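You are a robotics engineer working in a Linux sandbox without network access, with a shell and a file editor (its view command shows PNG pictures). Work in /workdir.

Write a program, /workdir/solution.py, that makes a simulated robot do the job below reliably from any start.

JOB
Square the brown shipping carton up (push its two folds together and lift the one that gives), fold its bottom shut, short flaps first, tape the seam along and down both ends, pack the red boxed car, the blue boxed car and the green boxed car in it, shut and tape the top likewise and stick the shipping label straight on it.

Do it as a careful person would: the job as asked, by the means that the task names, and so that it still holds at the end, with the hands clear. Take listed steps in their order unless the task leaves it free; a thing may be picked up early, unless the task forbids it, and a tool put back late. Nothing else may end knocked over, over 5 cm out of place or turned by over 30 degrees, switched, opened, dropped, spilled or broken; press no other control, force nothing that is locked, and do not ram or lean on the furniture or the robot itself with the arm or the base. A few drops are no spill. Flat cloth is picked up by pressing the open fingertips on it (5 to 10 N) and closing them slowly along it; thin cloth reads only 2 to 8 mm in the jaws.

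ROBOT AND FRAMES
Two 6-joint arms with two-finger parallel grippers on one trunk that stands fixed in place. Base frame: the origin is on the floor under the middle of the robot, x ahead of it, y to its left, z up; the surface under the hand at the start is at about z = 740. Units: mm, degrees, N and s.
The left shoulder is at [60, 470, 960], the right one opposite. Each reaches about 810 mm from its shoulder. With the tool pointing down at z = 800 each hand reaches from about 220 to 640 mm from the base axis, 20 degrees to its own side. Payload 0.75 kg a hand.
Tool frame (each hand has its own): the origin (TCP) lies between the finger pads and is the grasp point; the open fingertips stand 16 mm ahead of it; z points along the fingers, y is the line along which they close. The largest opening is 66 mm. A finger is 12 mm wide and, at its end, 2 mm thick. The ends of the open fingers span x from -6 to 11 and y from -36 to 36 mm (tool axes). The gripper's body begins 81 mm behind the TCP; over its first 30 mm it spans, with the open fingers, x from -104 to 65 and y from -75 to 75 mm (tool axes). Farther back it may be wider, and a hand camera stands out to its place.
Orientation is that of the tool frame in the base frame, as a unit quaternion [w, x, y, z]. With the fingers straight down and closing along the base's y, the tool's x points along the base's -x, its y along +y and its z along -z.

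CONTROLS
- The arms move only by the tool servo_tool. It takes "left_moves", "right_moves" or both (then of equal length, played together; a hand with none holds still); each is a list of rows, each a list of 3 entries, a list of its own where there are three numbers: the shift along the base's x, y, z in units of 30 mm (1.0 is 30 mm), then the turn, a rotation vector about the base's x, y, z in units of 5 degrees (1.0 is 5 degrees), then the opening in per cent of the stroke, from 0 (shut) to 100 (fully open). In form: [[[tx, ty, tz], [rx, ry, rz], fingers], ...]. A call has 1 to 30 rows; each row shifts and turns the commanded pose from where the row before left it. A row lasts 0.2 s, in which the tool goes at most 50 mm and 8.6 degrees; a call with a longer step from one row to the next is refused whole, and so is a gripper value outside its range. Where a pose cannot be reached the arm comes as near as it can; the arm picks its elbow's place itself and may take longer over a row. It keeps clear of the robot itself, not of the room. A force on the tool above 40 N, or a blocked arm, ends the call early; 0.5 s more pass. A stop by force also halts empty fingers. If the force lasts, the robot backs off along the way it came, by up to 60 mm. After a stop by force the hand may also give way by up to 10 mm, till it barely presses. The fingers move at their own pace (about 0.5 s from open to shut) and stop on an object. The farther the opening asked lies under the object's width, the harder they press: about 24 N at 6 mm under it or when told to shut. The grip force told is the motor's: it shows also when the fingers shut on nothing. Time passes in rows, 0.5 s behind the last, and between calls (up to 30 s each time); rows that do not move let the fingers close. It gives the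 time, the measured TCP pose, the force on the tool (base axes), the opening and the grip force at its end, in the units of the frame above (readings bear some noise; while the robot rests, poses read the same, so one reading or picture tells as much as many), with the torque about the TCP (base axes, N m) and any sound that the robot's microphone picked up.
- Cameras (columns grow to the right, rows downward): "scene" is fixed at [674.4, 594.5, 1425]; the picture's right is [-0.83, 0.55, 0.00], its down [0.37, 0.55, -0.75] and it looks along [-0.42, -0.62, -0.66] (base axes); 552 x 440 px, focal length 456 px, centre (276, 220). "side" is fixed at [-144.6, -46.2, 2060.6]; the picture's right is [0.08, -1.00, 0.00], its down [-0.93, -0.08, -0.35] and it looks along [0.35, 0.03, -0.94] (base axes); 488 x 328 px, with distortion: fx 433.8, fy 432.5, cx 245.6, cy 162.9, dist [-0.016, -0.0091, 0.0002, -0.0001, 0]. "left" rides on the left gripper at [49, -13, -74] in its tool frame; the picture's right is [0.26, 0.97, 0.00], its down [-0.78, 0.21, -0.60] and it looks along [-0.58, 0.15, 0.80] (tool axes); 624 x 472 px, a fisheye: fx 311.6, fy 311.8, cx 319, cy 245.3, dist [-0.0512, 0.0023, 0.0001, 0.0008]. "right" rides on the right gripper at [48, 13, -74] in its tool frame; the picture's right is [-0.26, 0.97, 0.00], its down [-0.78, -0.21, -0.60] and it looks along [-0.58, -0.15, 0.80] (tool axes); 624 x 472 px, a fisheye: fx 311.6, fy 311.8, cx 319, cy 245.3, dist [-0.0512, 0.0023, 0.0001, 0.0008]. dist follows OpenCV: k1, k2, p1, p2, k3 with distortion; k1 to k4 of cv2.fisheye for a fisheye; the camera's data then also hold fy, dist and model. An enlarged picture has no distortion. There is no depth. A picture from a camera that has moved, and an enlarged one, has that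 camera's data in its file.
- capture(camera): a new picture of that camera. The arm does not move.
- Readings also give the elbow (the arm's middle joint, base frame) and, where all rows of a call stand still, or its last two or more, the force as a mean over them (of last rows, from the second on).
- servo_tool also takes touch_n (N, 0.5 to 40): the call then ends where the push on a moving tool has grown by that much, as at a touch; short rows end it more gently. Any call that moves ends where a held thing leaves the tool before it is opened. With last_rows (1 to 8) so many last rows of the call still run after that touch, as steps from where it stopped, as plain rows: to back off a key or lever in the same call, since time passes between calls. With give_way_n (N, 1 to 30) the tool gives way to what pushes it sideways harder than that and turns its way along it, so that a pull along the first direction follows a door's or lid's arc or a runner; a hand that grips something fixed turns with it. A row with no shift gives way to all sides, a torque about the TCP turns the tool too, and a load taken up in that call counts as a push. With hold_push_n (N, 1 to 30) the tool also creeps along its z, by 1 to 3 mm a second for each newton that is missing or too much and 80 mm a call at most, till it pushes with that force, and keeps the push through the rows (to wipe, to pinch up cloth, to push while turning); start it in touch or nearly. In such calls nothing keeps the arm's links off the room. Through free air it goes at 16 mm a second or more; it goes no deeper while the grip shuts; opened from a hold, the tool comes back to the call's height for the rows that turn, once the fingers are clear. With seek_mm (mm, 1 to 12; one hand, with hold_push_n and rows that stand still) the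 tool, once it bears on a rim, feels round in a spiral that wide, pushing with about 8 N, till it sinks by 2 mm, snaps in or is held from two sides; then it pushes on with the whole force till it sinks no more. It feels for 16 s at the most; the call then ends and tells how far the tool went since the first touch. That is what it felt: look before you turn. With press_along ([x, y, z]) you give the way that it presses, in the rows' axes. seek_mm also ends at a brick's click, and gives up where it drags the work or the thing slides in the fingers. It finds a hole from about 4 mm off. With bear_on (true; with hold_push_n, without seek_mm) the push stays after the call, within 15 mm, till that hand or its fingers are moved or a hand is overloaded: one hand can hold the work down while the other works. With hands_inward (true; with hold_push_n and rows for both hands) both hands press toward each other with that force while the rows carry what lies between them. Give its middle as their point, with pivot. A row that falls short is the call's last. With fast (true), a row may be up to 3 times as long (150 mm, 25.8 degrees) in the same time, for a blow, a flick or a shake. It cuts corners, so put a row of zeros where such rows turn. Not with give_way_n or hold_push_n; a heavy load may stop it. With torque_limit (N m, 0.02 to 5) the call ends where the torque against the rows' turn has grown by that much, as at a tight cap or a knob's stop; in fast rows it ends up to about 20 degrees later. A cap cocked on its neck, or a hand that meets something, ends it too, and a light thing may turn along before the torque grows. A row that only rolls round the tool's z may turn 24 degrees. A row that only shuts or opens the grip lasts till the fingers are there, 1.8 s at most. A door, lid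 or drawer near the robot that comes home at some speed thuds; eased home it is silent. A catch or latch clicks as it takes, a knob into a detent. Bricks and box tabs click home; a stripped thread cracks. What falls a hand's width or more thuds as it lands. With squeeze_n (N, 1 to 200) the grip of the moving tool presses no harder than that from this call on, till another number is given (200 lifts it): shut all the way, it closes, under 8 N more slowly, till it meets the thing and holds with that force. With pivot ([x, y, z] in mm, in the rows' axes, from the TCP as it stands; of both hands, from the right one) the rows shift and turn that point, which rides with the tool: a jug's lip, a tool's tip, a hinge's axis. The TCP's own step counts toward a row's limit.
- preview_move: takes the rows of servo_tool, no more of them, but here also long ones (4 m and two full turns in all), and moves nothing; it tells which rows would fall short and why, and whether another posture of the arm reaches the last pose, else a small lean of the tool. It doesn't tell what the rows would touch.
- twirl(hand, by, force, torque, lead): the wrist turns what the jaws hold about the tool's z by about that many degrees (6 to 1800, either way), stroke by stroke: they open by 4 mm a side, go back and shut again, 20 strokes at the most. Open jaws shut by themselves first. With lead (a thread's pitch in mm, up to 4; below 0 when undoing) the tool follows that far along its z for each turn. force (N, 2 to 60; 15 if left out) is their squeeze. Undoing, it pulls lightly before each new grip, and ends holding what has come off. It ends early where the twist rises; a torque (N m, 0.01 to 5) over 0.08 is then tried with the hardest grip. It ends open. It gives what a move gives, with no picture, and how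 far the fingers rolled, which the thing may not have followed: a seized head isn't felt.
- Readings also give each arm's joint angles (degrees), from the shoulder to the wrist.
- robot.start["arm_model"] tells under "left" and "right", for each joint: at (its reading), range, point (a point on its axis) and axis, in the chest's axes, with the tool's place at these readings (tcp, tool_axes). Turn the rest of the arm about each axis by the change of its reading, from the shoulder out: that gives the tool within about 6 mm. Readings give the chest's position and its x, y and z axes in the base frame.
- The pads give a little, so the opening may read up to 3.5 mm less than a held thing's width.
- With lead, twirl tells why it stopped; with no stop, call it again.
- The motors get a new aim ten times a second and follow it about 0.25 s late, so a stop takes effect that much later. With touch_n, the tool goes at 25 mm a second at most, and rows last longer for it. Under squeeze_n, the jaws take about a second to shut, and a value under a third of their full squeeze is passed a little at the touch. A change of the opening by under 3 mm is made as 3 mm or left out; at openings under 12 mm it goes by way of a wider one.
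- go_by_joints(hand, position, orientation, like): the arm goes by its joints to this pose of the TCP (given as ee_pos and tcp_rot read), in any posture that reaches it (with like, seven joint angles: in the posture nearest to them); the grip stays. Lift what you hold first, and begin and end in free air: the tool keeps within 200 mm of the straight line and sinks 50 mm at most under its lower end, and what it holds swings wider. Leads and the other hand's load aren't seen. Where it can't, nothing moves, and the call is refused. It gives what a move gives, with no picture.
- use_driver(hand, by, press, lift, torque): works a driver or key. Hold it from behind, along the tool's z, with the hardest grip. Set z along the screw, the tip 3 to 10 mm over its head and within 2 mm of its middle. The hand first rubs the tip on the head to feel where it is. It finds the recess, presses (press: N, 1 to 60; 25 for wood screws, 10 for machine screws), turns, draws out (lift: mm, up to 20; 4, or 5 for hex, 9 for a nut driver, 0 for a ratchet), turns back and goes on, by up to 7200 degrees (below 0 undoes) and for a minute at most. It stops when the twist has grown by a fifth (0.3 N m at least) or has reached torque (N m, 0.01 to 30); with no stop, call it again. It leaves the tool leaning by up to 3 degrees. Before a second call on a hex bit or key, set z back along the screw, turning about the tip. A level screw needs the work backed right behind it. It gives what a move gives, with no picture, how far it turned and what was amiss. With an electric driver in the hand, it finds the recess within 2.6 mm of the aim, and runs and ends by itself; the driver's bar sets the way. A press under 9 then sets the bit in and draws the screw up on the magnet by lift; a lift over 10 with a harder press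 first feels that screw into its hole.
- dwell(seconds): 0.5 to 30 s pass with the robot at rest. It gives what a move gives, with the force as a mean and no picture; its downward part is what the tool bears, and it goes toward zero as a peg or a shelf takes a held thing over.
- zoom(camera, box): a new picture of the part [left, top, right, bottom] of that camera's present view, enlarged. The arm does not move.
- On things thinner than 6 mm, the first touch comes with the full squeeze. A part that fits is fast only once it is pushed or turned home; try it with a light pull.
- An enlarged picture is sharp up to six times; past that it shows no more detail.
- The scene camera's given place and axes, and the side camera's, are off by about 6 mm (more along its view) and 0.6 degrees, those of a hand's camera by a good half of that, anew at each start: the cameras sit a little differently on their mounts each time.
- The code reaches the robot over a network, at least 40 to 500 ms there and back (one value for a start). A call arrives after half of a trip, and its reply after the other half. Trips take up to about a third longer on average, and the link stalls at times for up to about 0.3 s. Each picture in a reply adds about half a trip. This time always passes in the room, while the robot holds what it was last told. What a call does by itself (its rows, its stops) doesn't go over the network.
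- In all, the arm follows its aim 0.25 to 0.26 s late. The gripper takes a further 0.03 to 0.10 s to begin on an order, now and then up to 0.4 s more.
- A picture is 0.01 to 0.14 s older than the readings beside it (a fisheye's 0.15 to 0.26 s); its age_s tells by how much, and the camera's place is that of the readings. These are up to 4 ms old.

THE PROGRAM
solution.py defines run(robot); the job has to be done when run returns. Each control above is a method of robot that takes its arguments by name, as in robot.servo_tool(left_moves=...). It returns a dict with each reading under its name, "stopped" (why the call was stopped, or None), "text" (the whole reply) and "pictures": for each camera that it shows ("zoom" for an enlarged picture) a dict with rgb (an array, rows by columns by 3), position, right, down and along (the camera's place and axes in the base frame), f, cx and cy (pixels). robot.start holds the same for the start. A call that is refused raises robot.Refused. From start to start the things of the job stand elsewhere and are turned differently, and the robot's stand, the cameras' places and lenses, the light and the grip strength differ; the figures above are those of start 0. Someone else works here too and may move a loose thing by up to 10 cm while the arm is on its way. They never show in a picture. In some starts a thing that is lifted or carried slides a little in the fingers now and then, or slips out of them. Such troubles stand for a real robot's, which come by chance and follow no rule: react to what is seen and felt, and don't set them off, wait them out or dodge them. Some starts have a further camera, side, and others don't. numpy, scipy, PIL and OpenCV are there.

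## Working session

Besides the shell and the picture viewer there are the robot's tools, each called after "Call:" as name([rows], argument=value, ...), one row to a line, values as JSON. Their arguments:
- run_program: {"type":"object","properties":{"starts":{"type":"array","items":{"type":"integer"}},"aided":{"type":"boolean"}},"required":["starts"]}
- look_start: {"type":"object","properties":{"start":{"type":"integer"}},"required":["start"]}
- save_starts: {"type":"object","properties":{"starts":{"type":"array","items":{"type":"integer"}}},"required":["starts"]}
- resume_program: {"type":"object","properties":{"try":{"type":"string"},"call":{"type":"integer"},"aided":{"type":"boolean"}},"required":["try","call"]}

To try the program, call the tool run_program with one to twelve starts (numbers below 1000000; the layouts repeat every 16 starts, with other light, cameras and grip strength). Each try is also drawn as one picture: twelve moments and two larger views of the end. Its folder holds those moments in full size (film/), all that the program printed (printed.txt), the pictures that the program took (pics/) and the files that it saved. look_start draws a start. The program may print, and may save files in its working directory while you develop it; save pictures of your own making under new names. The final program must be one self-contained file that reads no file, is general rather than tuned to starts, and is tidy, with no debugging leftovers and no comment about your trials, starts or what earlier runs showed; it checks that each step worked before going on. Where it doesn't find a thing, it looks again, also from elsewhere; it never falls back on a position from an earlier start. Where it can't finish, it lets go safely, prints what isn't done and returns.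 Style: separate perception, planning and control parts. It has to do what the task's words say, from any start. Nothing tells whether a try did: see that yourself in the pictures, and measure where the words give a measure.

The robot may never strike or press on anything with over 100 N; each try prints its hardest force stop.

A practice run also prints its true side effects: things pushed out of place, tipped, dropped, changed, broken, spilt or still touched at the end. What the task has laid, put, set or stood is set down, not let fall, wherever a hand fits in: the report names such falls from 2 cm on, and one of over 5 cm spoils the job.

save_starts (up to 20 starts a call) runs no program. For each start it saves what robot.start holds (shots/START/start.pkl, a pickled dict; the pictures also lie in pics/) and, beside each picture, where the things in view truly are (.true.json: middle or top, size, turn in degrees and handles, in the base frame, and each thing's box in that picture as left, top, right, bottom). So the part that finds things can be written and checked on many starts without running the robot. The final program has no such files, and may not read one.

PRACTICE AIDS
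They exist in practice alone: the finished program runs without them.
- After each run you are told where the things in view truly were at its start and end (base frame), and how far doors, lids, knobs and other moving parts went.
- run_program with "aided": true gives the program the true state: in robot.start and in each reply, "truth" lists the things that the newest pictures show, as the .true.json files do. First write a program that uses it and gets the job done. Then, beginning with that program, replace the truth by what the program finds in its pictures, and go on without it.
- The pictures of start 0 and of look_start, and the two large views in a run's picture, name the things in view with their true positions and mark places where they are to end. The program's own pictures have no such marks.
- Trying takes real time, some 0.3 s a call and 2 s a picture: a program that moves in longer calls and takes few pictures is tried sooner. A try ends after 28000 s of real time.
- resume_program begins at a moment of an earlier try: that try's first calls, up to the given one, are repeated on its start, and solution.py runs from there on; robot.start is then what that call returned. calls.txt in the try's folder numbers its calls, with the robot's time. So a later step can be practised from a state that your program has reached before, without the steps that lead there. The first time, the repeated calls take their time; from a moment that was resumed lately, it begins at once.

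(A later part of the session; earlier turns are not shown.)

Call:
run_program(starts=[2006,2007,2008,2009,2010])

```text
start 2006: the program ran to its end; ended at 1697 s after 743 calls; force stops 0; side effects: none; picture: runs/141_start2006/film.png
truly, at the start (base frame, mm): brown shipping carton middle [340.0, 126.0, 742.0], turned -71.0 degrees; red boxed car middle [327.0, 379.0, 761.0], turned 77.0 degrees; brown shipping carton inside top [296.0, 111.0, 816.0], turned -71.0 degrees; blue boxed car middle [433.0, 349.0, 761.0], turned -83.0 degrees; green boxed car middle [528.0, 276.0, 761.0], turned 80.0 degrees; shipping label middle [568.0, -198.0, 815.0], turned -95.0 degrees; brown shipping carton back bottom flap middle [302.0, -40.0, 751.0], turned to 0.0 degrees (shut 90.0, open 0.0); brown shipping carton back wall middle [387.0, -11.0, 751.0], turned to 178.0 degrees (shut 90.0, open 0.0); brown shipping carton front bottom flap middle [255.0, 97.0, 742.0], turned to 0.0 degrees (shut 90.0, open 0.0); brown shipping carton left bottom flap middle [250.0, 124.0, 749.0], turned to 0.0 degrees (shut 90.0, open 0.0); brown shipping carton left wall middle [331.0, 152.0, 749.0], turned to 2.0 degrees (shut 90.0, open 0.0); brown shipping carton back top flap middle [472.0, 18.0, 751.0], turned to 0.0 degrees (shut 90.0, open 0.0); brown shipping carton front top flap middle [425.0, 155.0, 742.0], turned to 0.0 degrees (shut 90.0, open 0.0); brown shipping carton left top flap middle [413.0, 180.0, 749.0], turned to 0.0 degrees (shut 90.0, open 0.0); red tape gun middle [385.0, -263.0, 769.0], turned -76.0 degrees; label feeder middle [594.0, -201.0, 777.0], turned -95.0 degrees
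truly, at the end (base frame, mm): brown shipping carton middle [260.0, 23.0, 795.0], turned 123.0 degrees; red boxed car middle [357.0, 8.0, 769.0], turned 27.0 degrees; brown shipping carton inside top [322.0, 64.0, 748.0], turned 123.0 degrees; blue boxed car middle [284.0, 120.0, 769.0], turned -147.0 degrees; green boxed car middle [320.0, 62.0, 765.0], turned 33.0 degrees; shipping label middle [293.0, 48.0, 850.0], turned 33.0 degrees; guide pillar middle [355.0, -545.0, 775.0], turned -90.0 degrees; guide pillar middle [355.0, -605.0, 775.0], turned -90.0 degrees; red tape gun middle [383.0, -260.0, 769.0], turned -59.0 degrees; cavity insert middle [435.0, -550.0, 753.0], turned 86.0 degrees; brown shipping carton right top flap middle [286.0, 118.0, 844.0], turned to 89.9 degrees (shut 90.0, open 0.0); cavity insert middle [435.0, -625.0, 753.0], turned -90.0 degrees; brown shipping carton right wall middle [266.0, 149.0, 795.0], turned to 90.0 degrees (shut 90.0, open 0.0); cavity insert middle [510.0, -550.0, 753.0], turned -87.0 degrees; brown shipping carton back top flap middle [353.0, 84.0, 848.0], turned to 90.2 degrees (shut 90.0, open 0.0); clamp bar middle [330.0, -705.0, 746.0], turned -3.0 degrees
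truly, parts that move: brown shipping carton back bottom flap turns from 90 (shut) to 0 (open) degrees: 0 at the start, -2.2 to 90.4 on the way, 90 at the end; brown shipping carton back wall turns from 90 (shut) to 0 (open) degrees: 178 at the start, 45 to 178 on the way, 90 at the end; brown shipping carton front bottom flap turns from 90 (shut) to 0 (open) degrees: 0 at the start, -0.1 to 90.3 on the way, 90 at the end; brown shipping carton left bottom flap turns from 90 (shut) to 0 (open) degrees: 0 at the start, -12 to 134.6 on the way, 89.7 at the end; brown shipping carton left wall turns from 90 (shut) to 0 (open) degrees: 2 at the start, 2 to 135 on the way, 90 at the end; brown shipping carton back top flap turns from 90 (shut) to 0 (open) degrees: 0 at the start, -44.3 to 90.4 on the way, 90.2 at the end; brown shipping carton front top flap turns from 90 (shut) to 0 (open) degrees: 0 at the start, -45.1 to 90.3 on the way, 90.2 at the end; brown shipping carton left top flap turns from 90 (shut) to 0 (open) degrees: 0 at the start, -0.2 to 133.4 on the way, 89.9 at the end
The carton is packed, taped and labelled.

start 2007: the program ran to its end; ended at 1609 s after 714 calls; force stops 0; side effects: none; picture: runs/141_start2007/film.png
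truly, at the start (base frame, mm): brown shipping carton middle [497.0, 52.0, 742.0], turned -98.0 degrees; red boxed car middle [245.0, 134.0, 761.0], turned -101.0 degrees; brown shipping carton inside top [451.0, 59.0, 816.0], turned -98.0 degrees; blue boxed car middle [378.0, 247.0, 761.0], turned -83.0 degrees; green boxed car middle [567.0, 296.0, 761.0], turned 70.0 degrees; shipping label middle [592.0, -358.0, 815.0], turned -96.0 degrees; brown shipping carton back bottom flap middle [387.0, -78.0, 751.0], turned to 0.0 degrees (shut 90.0, open 0.0); brown shipping carton back wall middle [476.0, -91.0, 751.0], turned to 178.0 degrees (shut 90.0, open 0.0); brown shipping carton front bottom flap middle [408.0, 65.0, 742.0], turned to 0.0 degrees (shut 90.0, open 0.0); brown shipping carton left bottom flap middle [416.0, 92.0, 748.0], turned to 0.0 degrees (shut 90.0, open 0.0); brown shipping carton left wall middle [501.0, 80.0, 748.0], turned to 2.0 degrees (shut 90.0, open 0.0); brown shipping carton back top flap middle [566.0, -104.0, 751.0], turned to 0.0 degrees (shut 90.0, open 0.0); brown shipping carton front top flap middle [587.0, 39.0, 742.0], turned to 0.0 degrees (shut 90.0, open 0.0); brown shipping carton left top flap middle [587.0, 67.0, 748.0], turned to 0.0 degrees (shut 90.0, open 0.0); red tape gun middle [315.0, -392.0, 769.0], turned -68.0 degrees; carton leaflet middle [736.0, -24.0, 873.0], turned -88.0 degrees
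truly, at the end (base frame, mm): brown shipping carton middle [334.0, -118.0, 795.0], turned 150.0 degrees; red boxed car middle [428.0, -89.0, 769.0], turned -127.0 degrees; brown shipping carton inside top [371.0, -54.0, 748.0], turned 150.0 degrees; blue boxed car middle [310.0, -21.0, 769.0], turned -116.0 degrees; green boxed car middle [370.0, -55.0, 765.0], turned 59.0 degrees; shipping label middle [357.0, -80.0, 850.0], turned 61.0 degrees; red tape gun middle [317.0, -399.0, 769.0], turned -77.0 degrees; guide pillar middle [305.0, -645.0, 775.0], turned -90.0 degrees; cavity insert middle [385.0, -650.0, 753.0], turned 86.0 degrees; guide pillar middle [305.0, -705.0, 775.0], turned -90.0 degrees; brown shipping carton front top flap middle [353.0, -86.0, 848.0], turned to 90.2 degrees (shut 90.0, open 0.0); cavity insert middle [460.0, -650.0, 753.0], turned -87.0 degrees; brown shipping carton left top flap middle [428.0, -86.0, 844.0], turned to 89.9 degrees (shut 90.0, open 0.0); label feeder middle [618.0, -361.0, 777.0], turned -96.0 degrees; cavity insert middle [385.0, -725.0, 753.0], turned -90.0 degrees; brown shipping carton left wall middle [459.0, -105.0, 795.0], turned to 90.0 degrees (shut 90.0, open 0.0)
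truly, parts that move: brown shipping carton back bottom flap turns from 90 (shut) to 0 (open) degrees: 0 at the start, -1.1 to 90.3 on the way, 90 at the end; brown shipping carton back wall turns from 90 (shut) to 0 (open) degrees: 178 at the start, 45 to 178 on the way, 90 at the end; brown shipping carton front bottom flap turns from 90 (shut) to 0 (open) degrees: 0 at the start, -0.7 to 90.3 on the way, 90 at the end; brown shipping carton left bottom flap turns from 90 (shut) to 0 (open) degrees: 0 at the start, -11.2 to 134.2 on the way, 89.7 at the end; brown shipping carton left wall turns from 90 (shut) to 0 (open) degrees: 2 at the start, 2 to 135 on the way, 90 at the end; brown shipping carton back top flap turns from 90 (shut) to 0 (open) degrees: 0 at the start, -46.8 to 90.3 on the way, 90.2 at the end; brown shipping carton front top flap turns from 90 (shut) to 0 (open) degrees: 0 at the start, -44.8 to 90.3 on the way, 90.2 at the end; brown shipping carton left top flap turns from 90 (shut) to 0 (open) degrees: 0 at the start, 0 to 133.9 on the way, 89.9 at the end
The carton is packed, taped and labelled.

start 2008: the program ran to its end; ended at 1635 s after 721 calls; force stops 0; side effects: none; picture: runs/141_start2008/film.png
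truly, at the start (base frame, mm): brown shipping carton middle [378.0, 77.0, 742.0], turned -94.0 degrees; red boxed car middle [311.0, 351.0, 761.0], turned -67.0 degrees; brown shipping carton inside top [331.0, 80.0, 816.0], turned -94.0 degrees; blue boxed car middle [420.0, 283.0, 761.0], turned 87.0 degrees; green boxed car middle [566.0, 316.0, 761.0], turned 82.0 degrees; shipping label middle [557.0, -245.0, 815.0], turned -60.0 degrees; brown shipping carton back bottom flap middle [279.0, -62.0, 751.0], turned to 0.0 degrees (shut 90.0, open 0.0); brown shipping carton back wall middle [369.0, -67.0, 751.0], turned to 178.0 degrees (shut 90.0, open 0.0); brown shipping carton front bottom flap middle [288.0, 83.0, 742.0], turned to 0.0 degrees (shut 90.0, open 0.0); brown shipping carton left bottom flap middle [294.0, 110.0, 748.0], turned to 0.0 degrees (shut 90.0, open 0.0); brown shipping carton left wall middle [380.0, 105.0, 748.0], turned to 2.0 degrees (shut 90.0, open 0.0); brown shipping carton back top flap middle [459.0, -73.0, 751.0], turned to 0.0 degrees (shut 90.0, open 0.0); brown shipping carton front top flap middle [468.0, 71.0, 742.0], turned to 0.0 degrees (shut 90.0, open 0.0); brown shipping carton left top flap middle [466.0, 99.0, 748.0], turned to 0.0 degrees (shut 90.0, open 0.0); red tape gun middle [354.0, -334.0, 769.0], turned -70.0 degrees; label feeder middle [580.0, -232.0, 777.0], turned -60.0 degrees
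truly, at the end (base frame, mm): brown shipping carton middle [328.0, -94.0, 795.0], turned 151.0 degrees; red boxed car middle [424.0, -60.0, 769.0], turned -124.0 degrees; brown shipping carton inside top [363.0, -29.0, 748.0], turned 151.0 degrees; blue boxed car middle [302.0, 4.0, 769.0], turned 65.0 degrees; green boxed car middle [360.0, -33.0, 765.0], turned 62.0 degrees; shipping label middle [351.0, -57.0, 850.0], turned 62.0 degrees; red tape gun middle [354.0, -335.0, 769.0], turned -70.0 degrees; guide pillar middle [355.0, -595.0, 775.0], turned -90.0 degrees; guide pillar middle [355.0, -655.0, 775.0], turned -90.0 degrees; cavity insert middle [435.0, -600.0, 753.0], turned 86.0 degrees; cavity insert middle [510.0, -600.0, 753.0], turned -87.0 degrees; cavity insert middle [435.0, -675.0, 753.0], turned -90.0 degrees; brown shipping carton front top flap middle [346.0, -62.0, 848.0], turned to 90.1 degrees (shut 90.0, open 0.0); cavity insert middle [510.0, -675.0, 753.0], turned 94.0 degrees; label feeder middle [580.0, -232.0, 777.0], turned -60.0 degrees; brown shipping carton left top flap middle [421.0, -60.0, 844.0], turned to 89.8 degrees (shut 90.0, open 0.0)
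truly, parts that move: brown shipping carton back bottom flap turns from 90 (shut) to 0 (open) degrees: 0 at the start, -2.1 to 90.4 on the way, 90 at the end; brown shipping carton back wall turns from 90 (shut) to 0 (open) degrees: 178 at the start, 45 to 178 on the way, 90 at the end; brown shipping carton front bottom flap turns from 90 (shut) to 0 (open) degrees: 0 at the start, -0.2 to 90.3 on the way, 90 at the end; brown shipping carton left bottom flap turns from 90 (shut) to 0 (open) degrees: 0 at the start, -12 to 133.7 on the way, 89.7 at the end; brown shipping carton left wall turns from 90 (shut) to 0 (open) degrees: 2 at the start, 2 to 135 on the way, 90 at the end; brown shipping carton back top flap turns from 90 (shut) to 0 (open) degrees: 0 at the start, -47.7 to 90.3 on the way, 90.1 at the end; brown shipping carton front top flap turns from 90 (shut) to 0 (open) degrees: 0 at the start, -43.1 to 90.3 on the way, 90.1 at the end; brown shipping carton left top flap turns from 90 (shut) to 0 (open) degrees: 0 at the start, 0 to 133.9 on the way, 89.8 at the end
The carton is packed, taped and labelled.

start 2009: the program ran to its end; ended at 1637 s after 763 calls; force stops 0; side effects: none; picture: runs/141_start2009/film.png
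truly, at the start (base frame, mm): brown shipping carton middle [379.0, 103.0, 742.0], turned -64.0 degrees; red boxed car middle [347.0, 313.0, 761.0], turned -91.0 degrees; brown shipping carton inside top [337.0, 82.0, 816.0], turned -64.0 degrees; blue boxed car middle [464.0, 335.0, 761.0], turned 89.0 degrees; green boxed car middle [599.0, 337.0, 761.0], turned -129.0 degrees; shipping label middle [571.0, -284.0, 815.0], turned -86.0 degrees; brown shipping carton back bottom flap middle [362.0, -67.0, 751.0], turned to 0.0 degrees (shut 90.0, open 0.0); brown shipping carton back wall middle [443.0, -27.0, 751.0], turned to 178.0 degrees (shut 90.0, open 0.0); brown shipping carton front bottom flap middle [298.0, 63.0, 742.0], turned to 0.0 degrees (shut 90.0, open 0.0); brown shipping carton left bottom flap middle [289.0, 90.0, 749.0], turned to 0.0 degrees (shut 90.0, open 0.0); brown shipping carton left wall middle [367.0, 128.0, 749.0], turned to 2.0 degrees (shut 90.0, open 0.0); brown shipping carton back top flap middle [524.0, 13.0, 751.0], turned to 0.0 degrees (shut 90.0, open 0.0); brown shipping carton left top flap middle [444.0, 166.0, 749.0], turned to 0.0 degrees (shut 90.0, open 0.0); brown shipping carton front top flap middle [460.0, 143.0, 742.0], turned to 0.0 degrees (shut 90.0, open 0.0); red tape gun middle [403.0, -301.0, 769.0], turned -81.0 degrees; label feeder middle [597.0, -282.0, 777.0], turned -86.0 degrees
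truly, at the end (base frame, mm): brown shipping carton middle [320.0, -98.0, 795.0], turned 149.0 degrees; red boxed car middle [301.0, 4.0, 769.0], turned 55.0 degrees; brown shipping carton inside top [359.0, -35.0, 748.0], turned 149.0 degrees; blue boxed car middle [419.0, -62.0, 769.0], turned -116.0 degrees; green boxed car middle [360.0, -31.0, 765.0], turned -120.0 degrees; shipping label middle [341.0, -58.0, 850.0], turned 58.0 degrees; guide pillar middle [355.0, -545.0, 775.0], turned -90.0 degrees; red tape gun middle [395.0, -304.0, 769.0], turned -63.0 degrees; guide pillar middle [355.0, -605.0, 775.0], turned -90.0 degrees; cavity insert middle [435.0, -550.0, 753.0], turned 86.0 degrees; cavity insert middle [435.0, -625.0, 753.0], turned -90.0 degrees; cavity insert middle [510.0, -550.0, 753.0], turned -87.0 degrees; brown shipping carton front top flap middle [340.0, -66.0, 848.0], turned to 90.2 degrees (shut 90.0, open 0.0); clamp bar middle [330.0, -705.0, 746.0], turned -3.0 degrees; cavity insert middle [510.0, -625.0, 753.0], turned 94.0 degrees; brown shipping carton left top flap middle [414.0, -68.0, 844.0], turned to 89.9 degrees (shut 90.0, open 0.0)
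truly, parts that move: brown shipping carton back bottom flap turns from 90 (shut) to 0 (open) degrees: 0 at the start, -1.9 to 90.3 on the way, 90 at the end; brown shipping carton back wall turns from 90 (shut) to 0 (open) degrees: 178 at the start, 45 to 178 on the way, 90.1 at the end; brown shipping carton front bottom flap turns from 90 (shut) to 0 (open) degrees: 0 at the start, 0 to 90.3 on the way, 90 at the end; brown shipping carton left bottom flap turns from 90 (shut) to 0 (open) degrees: 0 at the start, -10.8 to 134.4 on the way, 89.7 at the end; brown shipping carton left wall turns from 90 (shut) to 0 (open) degrees: 2 at the start, 2 to 135 on the way, 89.9 at the end; brown shipping carton back top flap turns from 90 (shut) to 0 (open) degrees: 0 at the start, -44.5 to 90.3 on the way, 90.2 at the end; brown shipping carton left top flap turns from 90 (shut) to 0 (open) degrees: 0 at the start, 0 to 133.3 on the way, 89.9 at the end; brown shipping carton front top flap turns from 90 (shut) to 0 (open) degrees: 0 at the start, -45.1 to 90.3 on the way, 90.2 at the end
The carton is packed, taped and labelled.

start 2010: the program ran to its end; ended at 1636 s after 775 calls; force stops 0; side effects: none; picture: runs/141_start2010/film.png
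truly, at the start (base frame, mm): brown shipping carton middle [382.0, 57.0, 742.0], turned -90.0 degrees; red boxed car middle [361.0, 307.0, 761.0], turned 109.0 degrees; brown shipping carton inside top [335.0, 57.0, 816.0], turned -90.0 degrees; blue boxed car middle [472.0, 301.0, 761.0], turned -92.0 degrees; green boxed car middle [662.0, 250.0, 761.0], turned -142.0 degrees; shipping label middle [531.0, -282.0, 815.0], turned -99.0 degrees; brown shipping carton back wall middle [381.0, -88.0, 751.0], turned to 178.0 degrees (shut 90.0, open 0.0); brown shipping carton back bottom flap middle [291.0, -87.0, 751.0], turned to 0.0 degrees (shut 90.0, open 0.0); brown shipping carton right wall middle [381.0, -116.0, 744.0], turned to 2.0 degrees (shut 90.0, open 0.0); brown shipping carton right bottom flap middle [295.0, -115.0, 744.0], turned to -0.0 degrees (shut 90.0, open 0.0); brown shipping carton back top flap middle [471.0, -88.0, 751.0], turned to 0.0 degrees (shut 90.0, open 0.0); brown shipping carton right top flap middle [467.0, -116.0, 744.0], turned to -0.0 degrees (shut 90.0, open 0.0); brown shipping carton left wall middle [382.0, 85.0, 748.0], turned to 2.0 degrees (shut 90.0, open 0.0); brown shipping carton front bottom flap middle [292.0, 57.0, 742.0], turned to 0.0 degrees (shut 90.0, open 0.0); brown shipping carton left bottom flap middle [296.0, 85.0, 748.0], turned to 0.0 degrees (shut 90.0, open 0.0); brown shipping carton left top flap middle [468.0, 84.0, 748.0], turned to 0.0 degrees (shut 90.0, open 0.0)
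truly, at the end (base frame, mm): brown shipping carton middle [346.0, -116.0, 795.0], turned 149.0 degrees; red boxed car middle [326.0, -15.0, 769.0], turned -125.0 degrees; brown shipping carton inside top [384.0, -53.0, 748.0], turned 149.0 degrees; blue boxed car middle [443.0, -81.0, 769.0], turned 65.0 degrees; green boxed car middle [384.0, -48.0, 765.0], turned -121.0 degrees; shipping label middle [370.0, -80.0, 850.0], turned 60.0 degrees; red tape gun middle [359.0, -367.0, 769.0], turned -70.0 degrees; guide pillar middle [355.0, -645.0, 775.0], turned -90.0 degrees; guide pillar middle [355.0, -705.0, 775.0], turned -90.0 degrees; cavity insert middle [435.0, -650.0, 753.0], turned 86.0 degrees; label feeder middle [557.0, -286.0, 777.0], turned -99.0 degrees; brown shipping carton front top flap middle [365.0, -85.0, 848.0], turned to 90.2 degrees (shut 90.0, open 0.0); cavity insert middle [510.0, -650.0, 753.0], turned -87.0 degrees; brown shipping carton left top flap middle [440.0, -86.0, 844.0], turned to 89.9 degrees (shut 90.0, open 0.0); cavity insert middle [435.0, -725.0, 753.0], turned -90.0 degrees; brown shipping carton left wall middle [472.0, -105.0, 795.0], turned to 89.9 degrees (shut 90.0, open 0.0)
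truly, parts that move: brown shipping carton back wall turns from 90 (shut) to 0 (open) degrees: 178 at the start, 45 to 178 on the way, 90.1 at the end; brown shipping carton back bottom flap turns from 90 (shut) to 0 (open) degrees: 0 at the start, -2 to 90.3 on the way, 90 at the end; brown shipping carton right wall turns from 90 (shut) to 0 (open) degrees: 2 at the start, 2 to 135 on the way, 89.9 at the end; brown shipping carton right bottom flap turns from 90 (shut) to 0 (open) degrees: -0 at the start, -11.5 to 134 on the way, 89.7 at the end; brown shipping carton back top flap turns from 90 (shut) to 0 (open) degrees: 0 at the start, -44 to 90.3 on the way, 90.1 at the end; brown shipping carton right top flap turns from 90 (shut) to 0 (open) degrees: -0 at the start, -0 to 135.2 on the way, 89.9 at the end; brown shipping carton left wall turns from 90 (shut) to 0 (open) degrees: 2 at the start, 2 to 135 on the way, 89.9 at the end; brown shipping carton front bottom flap turns from 90 (shut) to 0 (open) degrees: 0 at the start, 0 to 90.3 on the way, 90 at the end
The carton is packed, taped and labelled.
```

Call:
run_program(starts=[2011,2012,2013,2014,2015])

```text
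start 2011: the program ran to its end; ended at 1569 s after 721 calls; force stops 0; side effects: none; picture: runs/142_start2011/film.png
truly, at the start (base frame, mm): brown shipping carton middle [458.0, 53.0, 742.0], turned -96.0 degrees; red boxed car middle [325.0, 276.0, 761.0], turned -80.0 degrees; brown shipping carton inside top [411.0, 57.0, 816.0], turned -96.0 degrees; blue boxed car middle [458.0, 332.0, 761.0], turned 110.0 degrees; green boxed car middle [686.0, 193.0, 761.0], turned -168.0 degrees; shipping label middle [596.0, -418.0, 815.0], turned -126.0 degrees; brown shipping carton back bottom flap middle [354.0, -83.0, 751.0], turned to 0.0 degrees (shut 90.0, open 0.0); brown shipping carton back wall middle [444.0, -92.0, 751.0], turned to 178.0 degrees (shut 90.0, open 0.0); brown shipping carton front bottom flap middle [368.0, 62.0, 742.0], turned to 0.0 degrees (shut 90.0, open 0.0); brown shipping carton left bottom flap middle [375.0, 89.0, 748.0], turned to 0.0 degrees (shut 90.0, open 0.0); brown shipping carton left wall middle [461.0, 80.0, 748.0], turned to 2.0 degrees (shut 90.0, open 0.0); brown shipping carton back top flap middle [533.0, -100.0, 751.0], turned to 0.0 degrees (shut 90.0, open 0.0); brown shipping carton front top flap middle [548.0, 44.0, 742.0], turned to 0.0 degrees (shut 90.0, open 0.0); brown shipping carton left top flap middle [547.0, 72.0, 748.0], turned to 0.0 degrees (shut 90.0, open 0.0); red tape gun middle [369.0, -392.0, 769.0], turned -76.0 degrees; carton leaflet middle [760.0, -112.0, 873.0], turned -90.0 degrees
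truly, at the end (base frame, mm): brown shipping carton middle [330.0, -113.0, 795.0], turned 150.0 degrees; red boxed car middle [310.0, -12.0, 769.0], turned 59.0 degrees; brown shipping carton inside top [366.0, -49.0, 748.0], turned 150.0 degrees; blue boxed car middle [427.0, -77.0, 769.0], turned -113.0 degrees; green boxed car middle [368.0, -47.0, 765.0], turned -120.0 degrees; shipping label middle [351.0, -77.0, 850.0], turned 62.0 degrees; red tape gun middle [373.0, -405.0, 769.0], turned -76.0 degrees; guide pillar middle [355.0, -645.0, 775.0], turned -90.0 degrees; guide pillar middle [355.0, -705.0, 775.0], turned -90.0 degrees; cavity insert middle [435.0, -650.0, 753.0], turned 86.0 degrees; brown shipping carton front top flap middle [348.0, -81.0, 848.0], turned to 90.2 degrees (shut 90.0, open 0.0); label feeder middle [617.0, -433.0, 777.0], turned -126.0 degrees; brown shipping carton left top flap middle [423.0, -80.0, 844.0], turned to 89.8 degrees (shut 90.0, open 0.0); cavity insert middle [510.0, -650.0, 753.0], turned -87.0 degrees; cavity insert middle [435.0, -725.0, 753.0], turned -90.0 degrees; brown shipping carton left wall middle [455.0, -99.0, 795.0], turned to 89.9 degrees (shut 90.0, open 0.0)
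truly, parts that move: brown shipping carton back bottom flap turns from 90 (shut) to 0 (open) degrees: 0 at the start, -2 to 90.3 on the way, 90 at the end; brown shipping carton back wall turns from 90 (shut) to 0 (open) degrees: 178 at the start, 45 to 178 on the way, 90.1 at the end; brown shipping carton front bottom flap turns from 90 (shut) to 0 (open) degrees: 0 at the start, 0 to 90.3 on the way, 90 at the end; brown shipping carton left bottom flap turns from 90 (shut) to 0 (open) degrees: 0 at the start, -9.7 to 134.4 on the way, 89.7 at the end; brown shipping carton left wall turns from 90 (shut) to 0 (open) degrees: 2 at the start, 2 to 135 on the way, 89.9 at the end; brown shipping carton back top flap turns from 90 (shut) to 0 (open) degrees: 0 at the start, -46.7 to 90.3 on the way, 90.1 at the end; brown shipping carton front top flap turns from 90 (shut) to 0 (open) degrees: 0 at the start, -44 to 90.3 on the way, 90.2 at the end; brown shipping carton left top flap turns from 90 (shut) to 0 (open) degrees: 0 at the start, 0 to 134.6 on the way, 89.8 at the end
The carton is packed, taped and labelled.

start 2012: the program ran to its end; ended at 1643 s after 707 calls; force stops 0; side effects: none; picture: runs/142_start2012/film.png
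truly, at the start (base frame, mm): brown shipping carton middle [374.0, -5.0, 742.0], turned -97.0 degrees; red boxed car middle [241.0, 247.0, 761.0], turned -84.0 degrees; brown shipping carton inside top [327.0, 0.0, 816.0], turned -97.0 degrees; blue boxed car middle [469.0, 177.0, 761.0], turned 89.0 degrees; green boxed car middle [442.0, 316.0, 761.0], turned 145.0 degrees; shipping label middle [527.0, -355.0, 815.0], turned -97.0 degrees; brown shipping carton back wall middle [357.0, -149.0, 751.0], turned to 178.0 degrees (shut 90.0, open 0.0); brown shipping carton back bottom flap middle [268.0, -139.0, 751.0], turned to 0.0 degrees (shut 90.0, open 0.0); brown shipping carton left wall middle [377.0, 22.0, 748.0], turned to 2.0 degrees (shut 90.0, open 0.0); brown shipping carton front bottom flap middle [284.0, 5.0, 742.0], turned to 0.0 degrees (shut 90.0, open 0.0); brown shipping carton left bottom flap middle [292.0, 32.0, 748.0], turned to 0.0 degrees (shut 90.0, open 0.0); brown shipping carton back top flap middle [447.0, -159.0, 751.0], turned to 0.0 degrees (shut 90.0, open 0.0); brown shipping carton front top flap middle [463.0, -15.0, 742.0], turned to 0.0 degrees (shut 90.0, open 0.0); brown shipping carton left top flap middle [463.0, 12.0, 748.0], turned to 0.0 degrees (shut 90.0, open 0.0); carton leaflet middle [668.0, 9.0, 873.0], turned -92.0 degrees; red tape gun middle [308.0, -381.0, 769.0], turned -66.0 degrees
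truly, at the end (base frame, mm): brown shipping carton middle [305.0, -115.0, 795.0], turned 151.0 degrees; red boxed car middle [401.0, -81.0, 769.0], turned 60.0 degrees; brown shipping carton inside top [341.0, -50.0, 748.0], turned 151.0 degrees; blue boxed car middle [282.0, -19.0, 769.0], turned 64.0 degrees; green boxed car middle [340.0, -52.0, 767.0], turned 63.0 degrees; shipping label middle [325.0, -71.0, 850.0], turned 62.0 degrees; red tape gun middle [310.0, -395.0, 769.0], turned -84.0 degrees; guide pillar middle [305.0, -645.0, 775.0], turned -90.0 degrees; cavity insert middle [385.0, -650.0, 753.0], turned 86.0 degrees; label feeder middle [553.0, -358.0, 777.0], turned -97.0 degrees; guide pillar middle [305.0, -705.0, 775.0], turned -90.0 degrees; cavity insert middle [460.0, -650.0, 753.0], turned -87.0 degrees; brown shipping carton front top flap middle [323.0, -82.0, 848.0], turned to 90.2 degrees (shut 90.0, open 0.0); brown shipping carton left top flap middle [398.0, -81.0, 844.0], turned to 89.9 degrees (shut 90.0, open 0.0); cavity insert middle [385.0, -725.0, 753.0], turned -90.0 degrees; brown shipping carton left wall middle [430.0, -99.0, 795.0], turned to 90.0 degrees (shut 90.0, open 0.0)
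truly, parts that move: brown shipping carton back wall turns from 90 (shut) to 0 (open) degrees: 178 at the start, 45 to 178 on the way, 90 at the end; brown shipping carton back bottom flap turns from 90 (shut) to 0 (open) degrees: 0 at the start, -1.4 to 90.3 on the way, 90 at the end; brown shipping carton left wall turns from 90 (shut) to 0 (open) degrees: 2 at the start, 2 to 135 on the way, 90 at the end; brown shipping carton front bottom flap turns from 90 (shut) to 0 (open) degrees: 0 at the start, 0 to 90.3 on the way, 90 at the end; brown shipping carton left bottom flap turns from 90 (shut) to 0 (open) degrees: 0 at the start, -12.6 to 134.8 on the way, 89.7 at the end; brown shipping carton back top flap turns from 90 (shut) to 0 (open) degrees: 0 at the start, -45.8 to 90.3 on the way, 90.1 at the end; brown shipping carton front top flap turns from 90 (shut) to 0 (open) degrees: 0 at the start, -46 to 90.3 on the way, 90.2 at the end; brown shipping carton left top flap turns from 90 (shut) to 0 (open) degrees: 0 at the start, 0 to 133.8 on the way, 89.9 at the end
The carton is packed, taped and labelled.

start 2013: the program ran to its end; ended at 1898 s after 766 calls; force stops 0; side effects: none; picture: runs/142_start2013/film.png
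truly, at the start (base frame, mm): red boxed car middle [278.0, 318.0, 761.0], turned 112.0 degrees; brown shipping carton inside top [417.0, 171.0, 816.0], turned -115.0 degrees; blue boxed car middle [385.0, 369.0, 761.0], turned -90.0 degrees; green boxed car middle [575.0, 412.0, 761.0], turned 74.0 degrees; shipping label middle [502.0, -176.0, 815.0], turned -66.0 degrees; brown shipping carton back bottom flap middle [317.0, 57.0, 751.0], turned to 0.0 degrees (shut 90.0, open 0.0); brown shipping carton back wall middle [399.0, 20.0, 751.0], turned to 178.0 degrees (shut 90.0, open 0.0); brown shipping carton right wall middle [388.0, -5.0, 744.0], turned to 2.0 degrees (shut 90.0, open 0.0); brown shipping carton left bottom flap middle [392.0, 213.0, 748.0], turned to 0.0 degrees (shut 90.0, open 0.0); brown shipping carton right top flap middle [466.0, -41.0, 744.0], turned to -0.0 degrees (shut 90.0, open 0.0); brown shipping carton back top flap middle [481.0, -17.0, 751.0], turned to 0.0 degrees (shut 90.0, open 0.0); brown shipping carton front bottom flap middle [377.0, 189.0, 742.0], turned to 0.0 degrees (shut 90.0, open 0.0); brown shipping carton left wall middle [471.0, 177.0, 748.0], turned to 2.0 degrees (shut 90.0, open 0.0); brown shipping carton front top flap middle [541.0, 115.0, 742.0], turned to 0.0 degrees (shut 90.0, open 0.0); label feeder middle [526.0, -165.0, 777.0], turned -66.0 degrees; brown shipping carton left top flap middle [549.0, 141.0, 748.0], turned to 0.0 degrees (shut 90.0, open 0.0)
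truly, at the end (base frame, mm): brown shipping carton middle [281.0, 0.0, 795.0], turned 140.0 degrees; red boxed car middle [382.0, 16.0, 769.0], turned 45.0 degrees; brown shipping carton inside top [329.0, 57.0, 748.0], turned 140.0 degrees; blue boxed car middle [274.0, 101.0, 769.0], turned -132.0 degrees; green boxed car middle [326.0, 57.0, 767.0], turned 50.0 degrees; shipping label middle [307.0, 33.0, 850.0], turned 51.0 degrees; guide pillar middle [305.0, -545.0, 775.0], turned -90.0 degrees; red tape gun middle [331.0, -268.0, 769.0], turned -67.0 degrees; guide pillar middle [305.0, -605.0, 775.0], turned -90.0 degrees; cavity insert middle [385.0, -550.0, 753.0], turned 86.0 degrees; cavity insert middle [385.0, -625.0, 753.0], turned -90.0 degrees; brown shipping carton right top flap middle [279.0, 99.0, 844.0], turned to 89.9 degrees (shut 90.0, open 0.0); cavity insert middle [460.0, -625.0, 753.0], turned 94.0 degrees; brown shipping carton right wall middle [251.0, 122.0, 795.0], turned to 90.0 degrees (shut 90.0, open 0.0); brown shipping carton back top flap middle [353.0, 86.0, 848.0], turned to 90.1 degrees (shut 90.0, open 0.0); brown shipping carton back wall middle [377.0, 114.0, 795.0], turned to 90.0 degrees (shut 90.0, open 0.0)
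truly, parts that move: brown shipping carton back bottom flap turns from 90 (shut) to 0 (open) degrees: 0 at the start, -1 to 90.3 on the way, 90 at the end; brown shipping carton back wall turns from 90 (shut) to 0 (open) degrees: 178 at the start, 45 to 178 on the way, 90 at the end; brown shipping carton right wall turns from 90 (shut) to 0 (open) degrees: 2 at the start, 2 to 135 on the way, 90 at the end; brown shipping carton left bottom flap turns from 90 (shut) to 0 (open) degrees: 0 at the start, -11.7 to 134 on the way, 89.7 at the end; brown shipping carton right top flap turns from 90 (shut) to 0 (open) degrees: -0 at the start, -0 to 134.3 on the way, 89.9 at the end; brown shipping carton back top flap turns from 90 (shut) to 0 (open) degrees: 0 at the start, -44.5 to 90.3 on the way, 90.1 at the end; brown shipping carton front bottom flap turns from 90 (shut) to 0 (open) degrees: 0 at the start, 0 to 90.3 on the way, 90 at the end; brown shipping carton left wall turns from 90 (shut) to 0 (open) degrees: 2 at the start, 2 to 135 on the way, 90 at the end
The carton is packed, taped and labelled.

start 2014: the program ran to its end; ended at 1675 s after 709 calls; force stops 0; side effects: none; picture: runs/142_start2014/film.png
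truly, at the start (base frame, mm): brown shipping carton middle [361.0, 111.0, 742.0], turned -101.0 degrees; red boxed car middle [266.0, 329.0, 761.0], turned -86.0 degrees; brown shipping carton inside top [315.0, 121.0, 816.0], turned -101.0 degrees; blue boxed car middle [458.0, 335.0, 761.0], turned -95.0 degrees; green boxed car middle [548.0, 107.0, 761.0], turned -98.0 degrees; shipping label middle [497.0, -310.0, 815.0], turned -62.0 degrees; brown shipping carton back wall middle [332.0, -31.0, 751.0], turned to 178.0 degrees (shut 90.0, open 0.0); brown shipping carton back top flap middle [421.0, -48.0, 751.0], turned to 0.0 degrees (shut 90.0, open 0.0); brown shipping carton back bottom flap middle [244.0, -13.0, 751.0], turned to 0.0 degrees (shut 90.0, open 0.0); brown shipping carton front top flap middle [449.0, 94.0, 742.0], turned to 0.0 degrees (shut 90.0, open 0.0); brown shipping carton left wall middle [366.0, 138.0, 748.0], turned to 2.0 degrees (shut 90.0, open 0.0); brown shipping carton left top flap middle [451.0, 121.0, 748.0], turned to 0.0 degrees (shut 90.0, open 0.0); brown shipping carton front bottom flap middle [273.0, 129.0, 742.0], turned to 0.0 degrees (shut 90.0, open 0.0); brown shipping carton left bottom flap middle [282.0, 155.0, 748.0], turned to 0.0 degrees (shut 90.0, open 0.0); red tape gun middle [309.0, -312.0, 769.0], turned -73.0 degrees; label feeder middle [520.0, -297.0, 777.0], turned -62.0 degrees
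truly, at the end (base frame, mm): brown shipping carton middle [336.0, -107.0, 795.0], turned 150.0 degrees; red boxed car middle [426.0, -72.0, 769.0], turned 62.0 degrees; brown shipping carton inside top [372.0, -43.0, 748.0], turned 150.0 degrees; blue boxed car middle [311.0, -9.0, 769.0], turned -117.0 degrees; green boxed car middle [372.0, -40.0, 765.0], turned -121.0 degrees; shipping label middle [356.0, -68.0, 850.0], turned 62.0 degrees; red tape gun middle [313.0, -316.0, 769.0], turned -82.0 degrees; guide pillar middle [305.0, -595.0, 775.0], turned -90.0 degrees; cavity insert middle [385.0, -600.0, 753.0], turned 86.0 degrees; guide pillar middle [305.0, -655.0, 775.0], turned -90.0 degrees; cavity insert middle [460.0, -600.0, 753.0], turned -87.0 degrees; label feeder middle [521.0, -297.0, 777.0], turned -62.0 degrees; cavity insert middle [385.0, -675.0, 753.0], turned -90.0 degrees; cavity insert middle [460.0, -675.0, 753.0], turned 94.0 degrees; brown shipping carton front top flap middle [354.0, -75.0, 848.0], turned to 90.2 degrees (shut 90.0, open 0.0); brown shipping carton left top flap middle [429.0, -75.0, 844.0], turned to 89.9 degrees (shut 90.0, open 0.0)
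truly, parts that move: brown shipping carton back wall turns from 90 (shut) to 0 (open) degrees: 178 at the start, 45 to 178 on the way, 90 at the end; brown shipping carton back top flap turns from 90 (shut) to 0 (open) degrees: 0 at the start, -44.4 to 90.3 on the way, 90.2 at the end; brown shipping carton back bottom flap turns from 90 (shut) to 0 (open) degrees: 0 at the start, -1.5 to 90.3 on the way, 90 at the end; brown shipping carton front top flap turns from 90 (shut) to 0 (open) degrees: 0 at the start, -45.1 to 90.3 on the way, 90.2 at the end; brown shipping carton left wall turns from 90 (shut) to 0 (open) degrees: 2 at the start, 2 to 135 on the way, 90 at the end; brown shipping carton left top flap turns from 90 (shut) to 0 (open) degrees: 0 at the start, 0 to 134.4 on the way, 89.9 at the end; brown shipping carton front bottom flap turns from 90 (shut) to 0 (open) degrees: 0 at the start, 0 to 90.3 on the way, 90 at the end; brown shipping carton left bottom flap turns from 90 (shut) to 0 (open) degrees: 0 at the start, -10.6 to 134.4 on the way, 89.7 at the end
The carton is packed, taped and labelled.

start 2015: the program ran to its end; ended at 1509 s after 771 calls; force stops 0; side effects: none; picture: runs/142_start2015/film.png
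truly, at the start (base frame, mm): brown shipping carton middle [457.0, 145.0, 742.0], turned -103.0 degrees; red boxed car middle [367.0, 376.0, 761.0], turned -109.0 degrees; brown shipping carton inside top [411.0, 156.0, 816.0], turned -103.0 degrees; blue boxed car middle [466.0, 371.0, 761.0], turned -89.0 degrees; green boxed car middle [628.0, 327.0, 761.0], turned -43.0 degrees; shipping label middle [639.0, -301.0, 815.0], turned -127.0 degrees; brown shipping carton back bottom flap middle [335.0, 25.0, 751.0], turned to 0.0 degrees (shut 90.0, open 0.0); brown shipping carton back wall middle [423.0, 4.0, 751.0], turned to 178.0 degrees (shut 90.0, open 0.0); brown shipping carton left bottom flap middle [379.0, 192.0, 748.0], turned to 0.0 degrees (shut 90.0, open 0.0); brown shipping carton front bottom flap middle [369.0, 166.0, 742.0], turned to 0.0 degrees (shut 90.0, open 0.0); brown shipping carton back top flap middle [511.0, -17.0, 751.0], turned to 0.0 degrees (shut 90.0, open 0.0); brown shipping carton left wall middle [463.0, 172.0, 748.0], turned to 2.0 degrees (shut 90.0, open 0.0); brown shipping carton front top flap middle [544.0, 124.0, 742.0], turned to 0.0 degrees (shut 90.0, open 0.0); brown shipping carton left top flap middle [547.0, 152.0, 748.0], turned to 0.0 degrees (shut 90.0, open 0.0); red tape gun middle [481.0, -297.0, 769.0], turned -84.0 degrees
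truly, at the end (base frame, mm): brown shipping carton middle [331.0, -115.0, 795.0], turned 150.0 degrees; red boxed car middle [311.0, -14.0, 769.0], turned 58.0 degrees; brown shipping carton inside top [368.0, -51.0, 748.0], turned 150.0 degrees; blue boxed car middle [428.0, -82.0, 769.0], turned 63.0 degrees; green boxed car middle [368.0, -50.0, 765.0], turned 59.0 degrees; shipping label middle [352.0, -78.0, 850.0], turned 60.0 degrees; guide pillar middle [405.0, -545.0, 775.0], turned -90.0 degrees; guide pillar middle [405.0, -605.0, 775.0], turned -90.0 degrees; red tape gun middle [497.0, -328.0, 769.0], turned -101.0 degrees; cavity insert middle [485.0, -550.0, 753.0], turned 86.0 degrees; brown shipping carton front top flap middle [349.0, -83.0, 848.0], turned to 90.1 degrees (shut 90.0, open 0.0); cavity insert middle [485.0, -625.0, 753.0], turned -90.0 degrees; cavity insert middle [560.0, -550.0, 753.0], turned -87.0 degrees; brown shipping carton left top flap middle [424.0, -83.0, 844.0], turned to 89.8 degrees (shut 90.0, open 0.0); clamp bar middle [380.0, -705.0, 746.0], turned -3.0 degrees; brown shipping carton left wall middle [456.0, -102.0, 795.0], turned to 90.0 degrees (shut 90.0, open 0.0)
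truly, parts that move: brown shipping carton back bottom flap turns from 90 (shut) to 0 (open) degrees: 0 at the start, -1.7 to 90.3 on the way, 90 at the end; brown shipping carton back wall turns from 90 (shut) to 0 (open) degrees: 178 at the start, 45 to 178 on the way, 90 at the end; brown shipping carton left bottom flap turns from 90 (shut) to 0 (open) degrees: 0 at the start, -9.6 to 135.4 on the way, 89.7 at the end; brown shipping carton front bottom flap turns from 90 (shut) to 0 (open) degrees: 0 at the start, -1.5 to 90.3 on the way, 90 at the end; brown shipping carton back top flap turns from 90 (shut) to 0 (open) degrees: 0 at the start, -43.6 to 90.4 on the way, 90.1 at the end; brown shipping carton left wall turns from 90 (shut) to 0 (open) degrees: 2 at the start, 2 to 135 on the way, 90 at the end; brown shipping carton front top flap turns from 90 (shut) to 0 (open) degrees: 0 at the start, -46.2 to 90.3 on the way, 90.1 at the end; brown shipping carton left top flap turns from 90 (shut) to 0 (open) degrees: 0 at the start, -1.5 to 134.4 on the way, 89.8 at the end
The carton is packed, taped and labelled.
```

```bash
cd /workdir && cat > fin3.py <<'EOF'
import sys,glob
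import numpy as np
from PIL import Image, ImageDraw
def pics(d): return sorted(glob.glob(d+'/pics/*.png'),key=lambda f:int(f.split('/')[-1].split('_')[0]))
def gun_in_hand(f):
    if not f.endswith('_right.png'): return False
    a=np.asarray(Image.open(f).convert('RGB')).astype(float)
    h,w,_=a.shape
    b=a[int(h*.55):int(h*.95),int(w*.45):int(w*.75)]
    red=(b[...,0]>1.6*b[...,1])&(b[...,0]>1.5*b[...,2])&(b[...,0]>25)
    dark=(b.max(2)<90)
    return red.mean()>0.33 and (red|dark).mean()>0.88
if __name__=='__main__':
    for s in sys.argv[1:]:
        d=sorted(glob.glob(f'runs/14[0-9]_start{s}'))[-1]
        fs=pics(d)
        print(s,[f.split('/')[-1].split('_')[0] for f in fs if gun_in_hand(f)])
EOF
python3 fin3.py 2000 2001 2002 2003 2004 2005 2006 2007 2008 2009 2010
```

```text
2000 []
2001 []
2002 ['313', '323', '639', '651']
2003 ['330', '343', '662', '671']
2004 []
2005 ['306']
2006 []
2007 []
2008 ['325', '653']
2009 ['316', '328', '680', '690']
2010 []
```

```bash
cd /workdir && cat > fin3.py <<'EOF'
import sys,glob
import numpy as np
from PIL import Image, ImageDraw
def pics(d): return sorted(glob.glob(d+'/pics/*.png'),key=lambda f:int(f.split('/')[-1].split('_')[0]))
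def num(f): return int(f.split('/')[-1].split('_')[0])
def score(f):
    if not f.endswith('_right.png'): return 0
    a=np.asarray(Image.open(f).convert('RGB')).astype(float)
    h,w,_=a.shape
    b=a[int(h*.45):int(h*.9),int(w*.42):int(w*.72)]
    red=(b[...,0]>1.35*b[...,1])&(b[...,0]>1.3*b[...,2])&(b[...,1]<1.35*b[...,2]+4)
    return red.mean()
def gun_pics(d):
    fs=pics(d)
    return fs,[i for i,f in enumerate(fs) if score(f)>0.38]
if __name__=='__main__':
    for s in sys.argv[1:]:
        d=sorted(glob.glob(f'runs/14[0-9]_start{s}'))[-1]
        fs,g=gun_pics(d)
        print(s,[(num(fs[i]),round(score(fs[i]),2)) for i in g])
EOF
python3 fin3.py $(seq 2000 2015)
```

```text
2000 [(357, np.float64(0.52)), (367, np.float64(0.54)), (751, np.float64(0.54)), (763, np.float64(0.54))]
2001 [(309, np.float64(0.51)), (320, np.float64(0.53)), (644, np.float64(0.52)), (656, np.float64(0.53))]
2002 [(313, np.float64(0.55)), (323, np.float64(0.57)), (639, np.float64(0.55)), (651, np.float64(0.56))]
2003 [(330, np.float64(0.58)), (343, np.float64(0.62)), (662, np.float64(0.59)), (671, np.float64(0.62))]
2004 [(310, np.float64(0.56)), (320, np.float64(0.58)), (640, np.float64(0.57)), (649, np.float64(0.57))]
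2005 [(296, np.float64(0.61)), (306, np.float64(0.64)), (636, np.float64(0.64)), (647, np.float64(0.64))]
2006 [(295, np.float64(0.52)), (308, np.float64(0.52)), (632, np.float64(0.51)), (641, np.float64(0.51))]
2007 [(314, np.float64(0.52)), (323, np.float64(0.52)), (650, np.float64(0.54)), (660, np.float64(0.53))]
2008 [(312, np.float64(0.57)), (325, np.float64(0.59)), (643, np.float64(0.57)), (653, np.float64(0.59))]
2009 [(316, np.float64(0.64)), (328, np.float64(0.66)), (680, np.float64(0.64)), (690, np.float64(0.65))]
2010 [(344, np.float64(0.55)), (357, np.float64(0.56)), (711, np.float64(0.55)), (724, np.float64(0.56))]
2011 [(289, np.float64(0.6)), (301, np.float64(0.63)), (660, np.float64(0.61)), (670, np.float64(0.62))]
2012 [(284, np.float64(0.5)), (296, np.float64(0.51)), (639, np.float64(0.52)), (650, np.float64(0.53))]
2013 [(320, np.float64(0.54)), (333, np.float64(0.55)), (663, np.float64(0.56)), (672, np.float64(0.57))]
2014 [(286, np.float64(0.61)), (298, np.float64(0.63)), (628, np.float64(0.63)), (638, np.float64(0.62))]
2015 [(306, np.float64(0.53)), (316, np.float64(0.54)), (686, np.float64(0.55)), (695, np.float64(0.58))]
```

```bash
cd /workdir && cat > fin4.py <<'EOF'
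import sys,glob
from PIL import Image, ImageDraw
from fin3 import *
out=sys.argv[1]; starts=sys.argv[2:]
W,H=330,290
im=Image.new('RGB',(W*5,H*len(starts)))
for r,s in enumerate(starts):
    d=sorted(glob.glob(f'runs/14[0-9]_start{s}'))[-1]
    fs,g=gun_pics(d)
    last_left=[i for i,f in enumerate(fs) if f.endswith('_left.png')][-1]
    for c,i in enumerate([g[1]+1,g[1]+2,g[-1]+1,g[-1]+2,last_left]):
        a=Image.open(fs[i]).convert('RGB').crop((150,10,480,300))
        ImageDraw.Draw(a).text((4,4),s+' '+fs[i].split('/')[-1],fill=(255,255,0))
        im.paste(a,(W*c,H*r))
im.save(out)
EOF
python3 fin4.py m1.png 2006 2007 2008 2009 2010; python3 fin4.py m2.png 2011 2012 2013 2014 2015; python3 fin4.py m0.png 2000 2001 2002 2003 2004 2005
```

```text
(no output)
```

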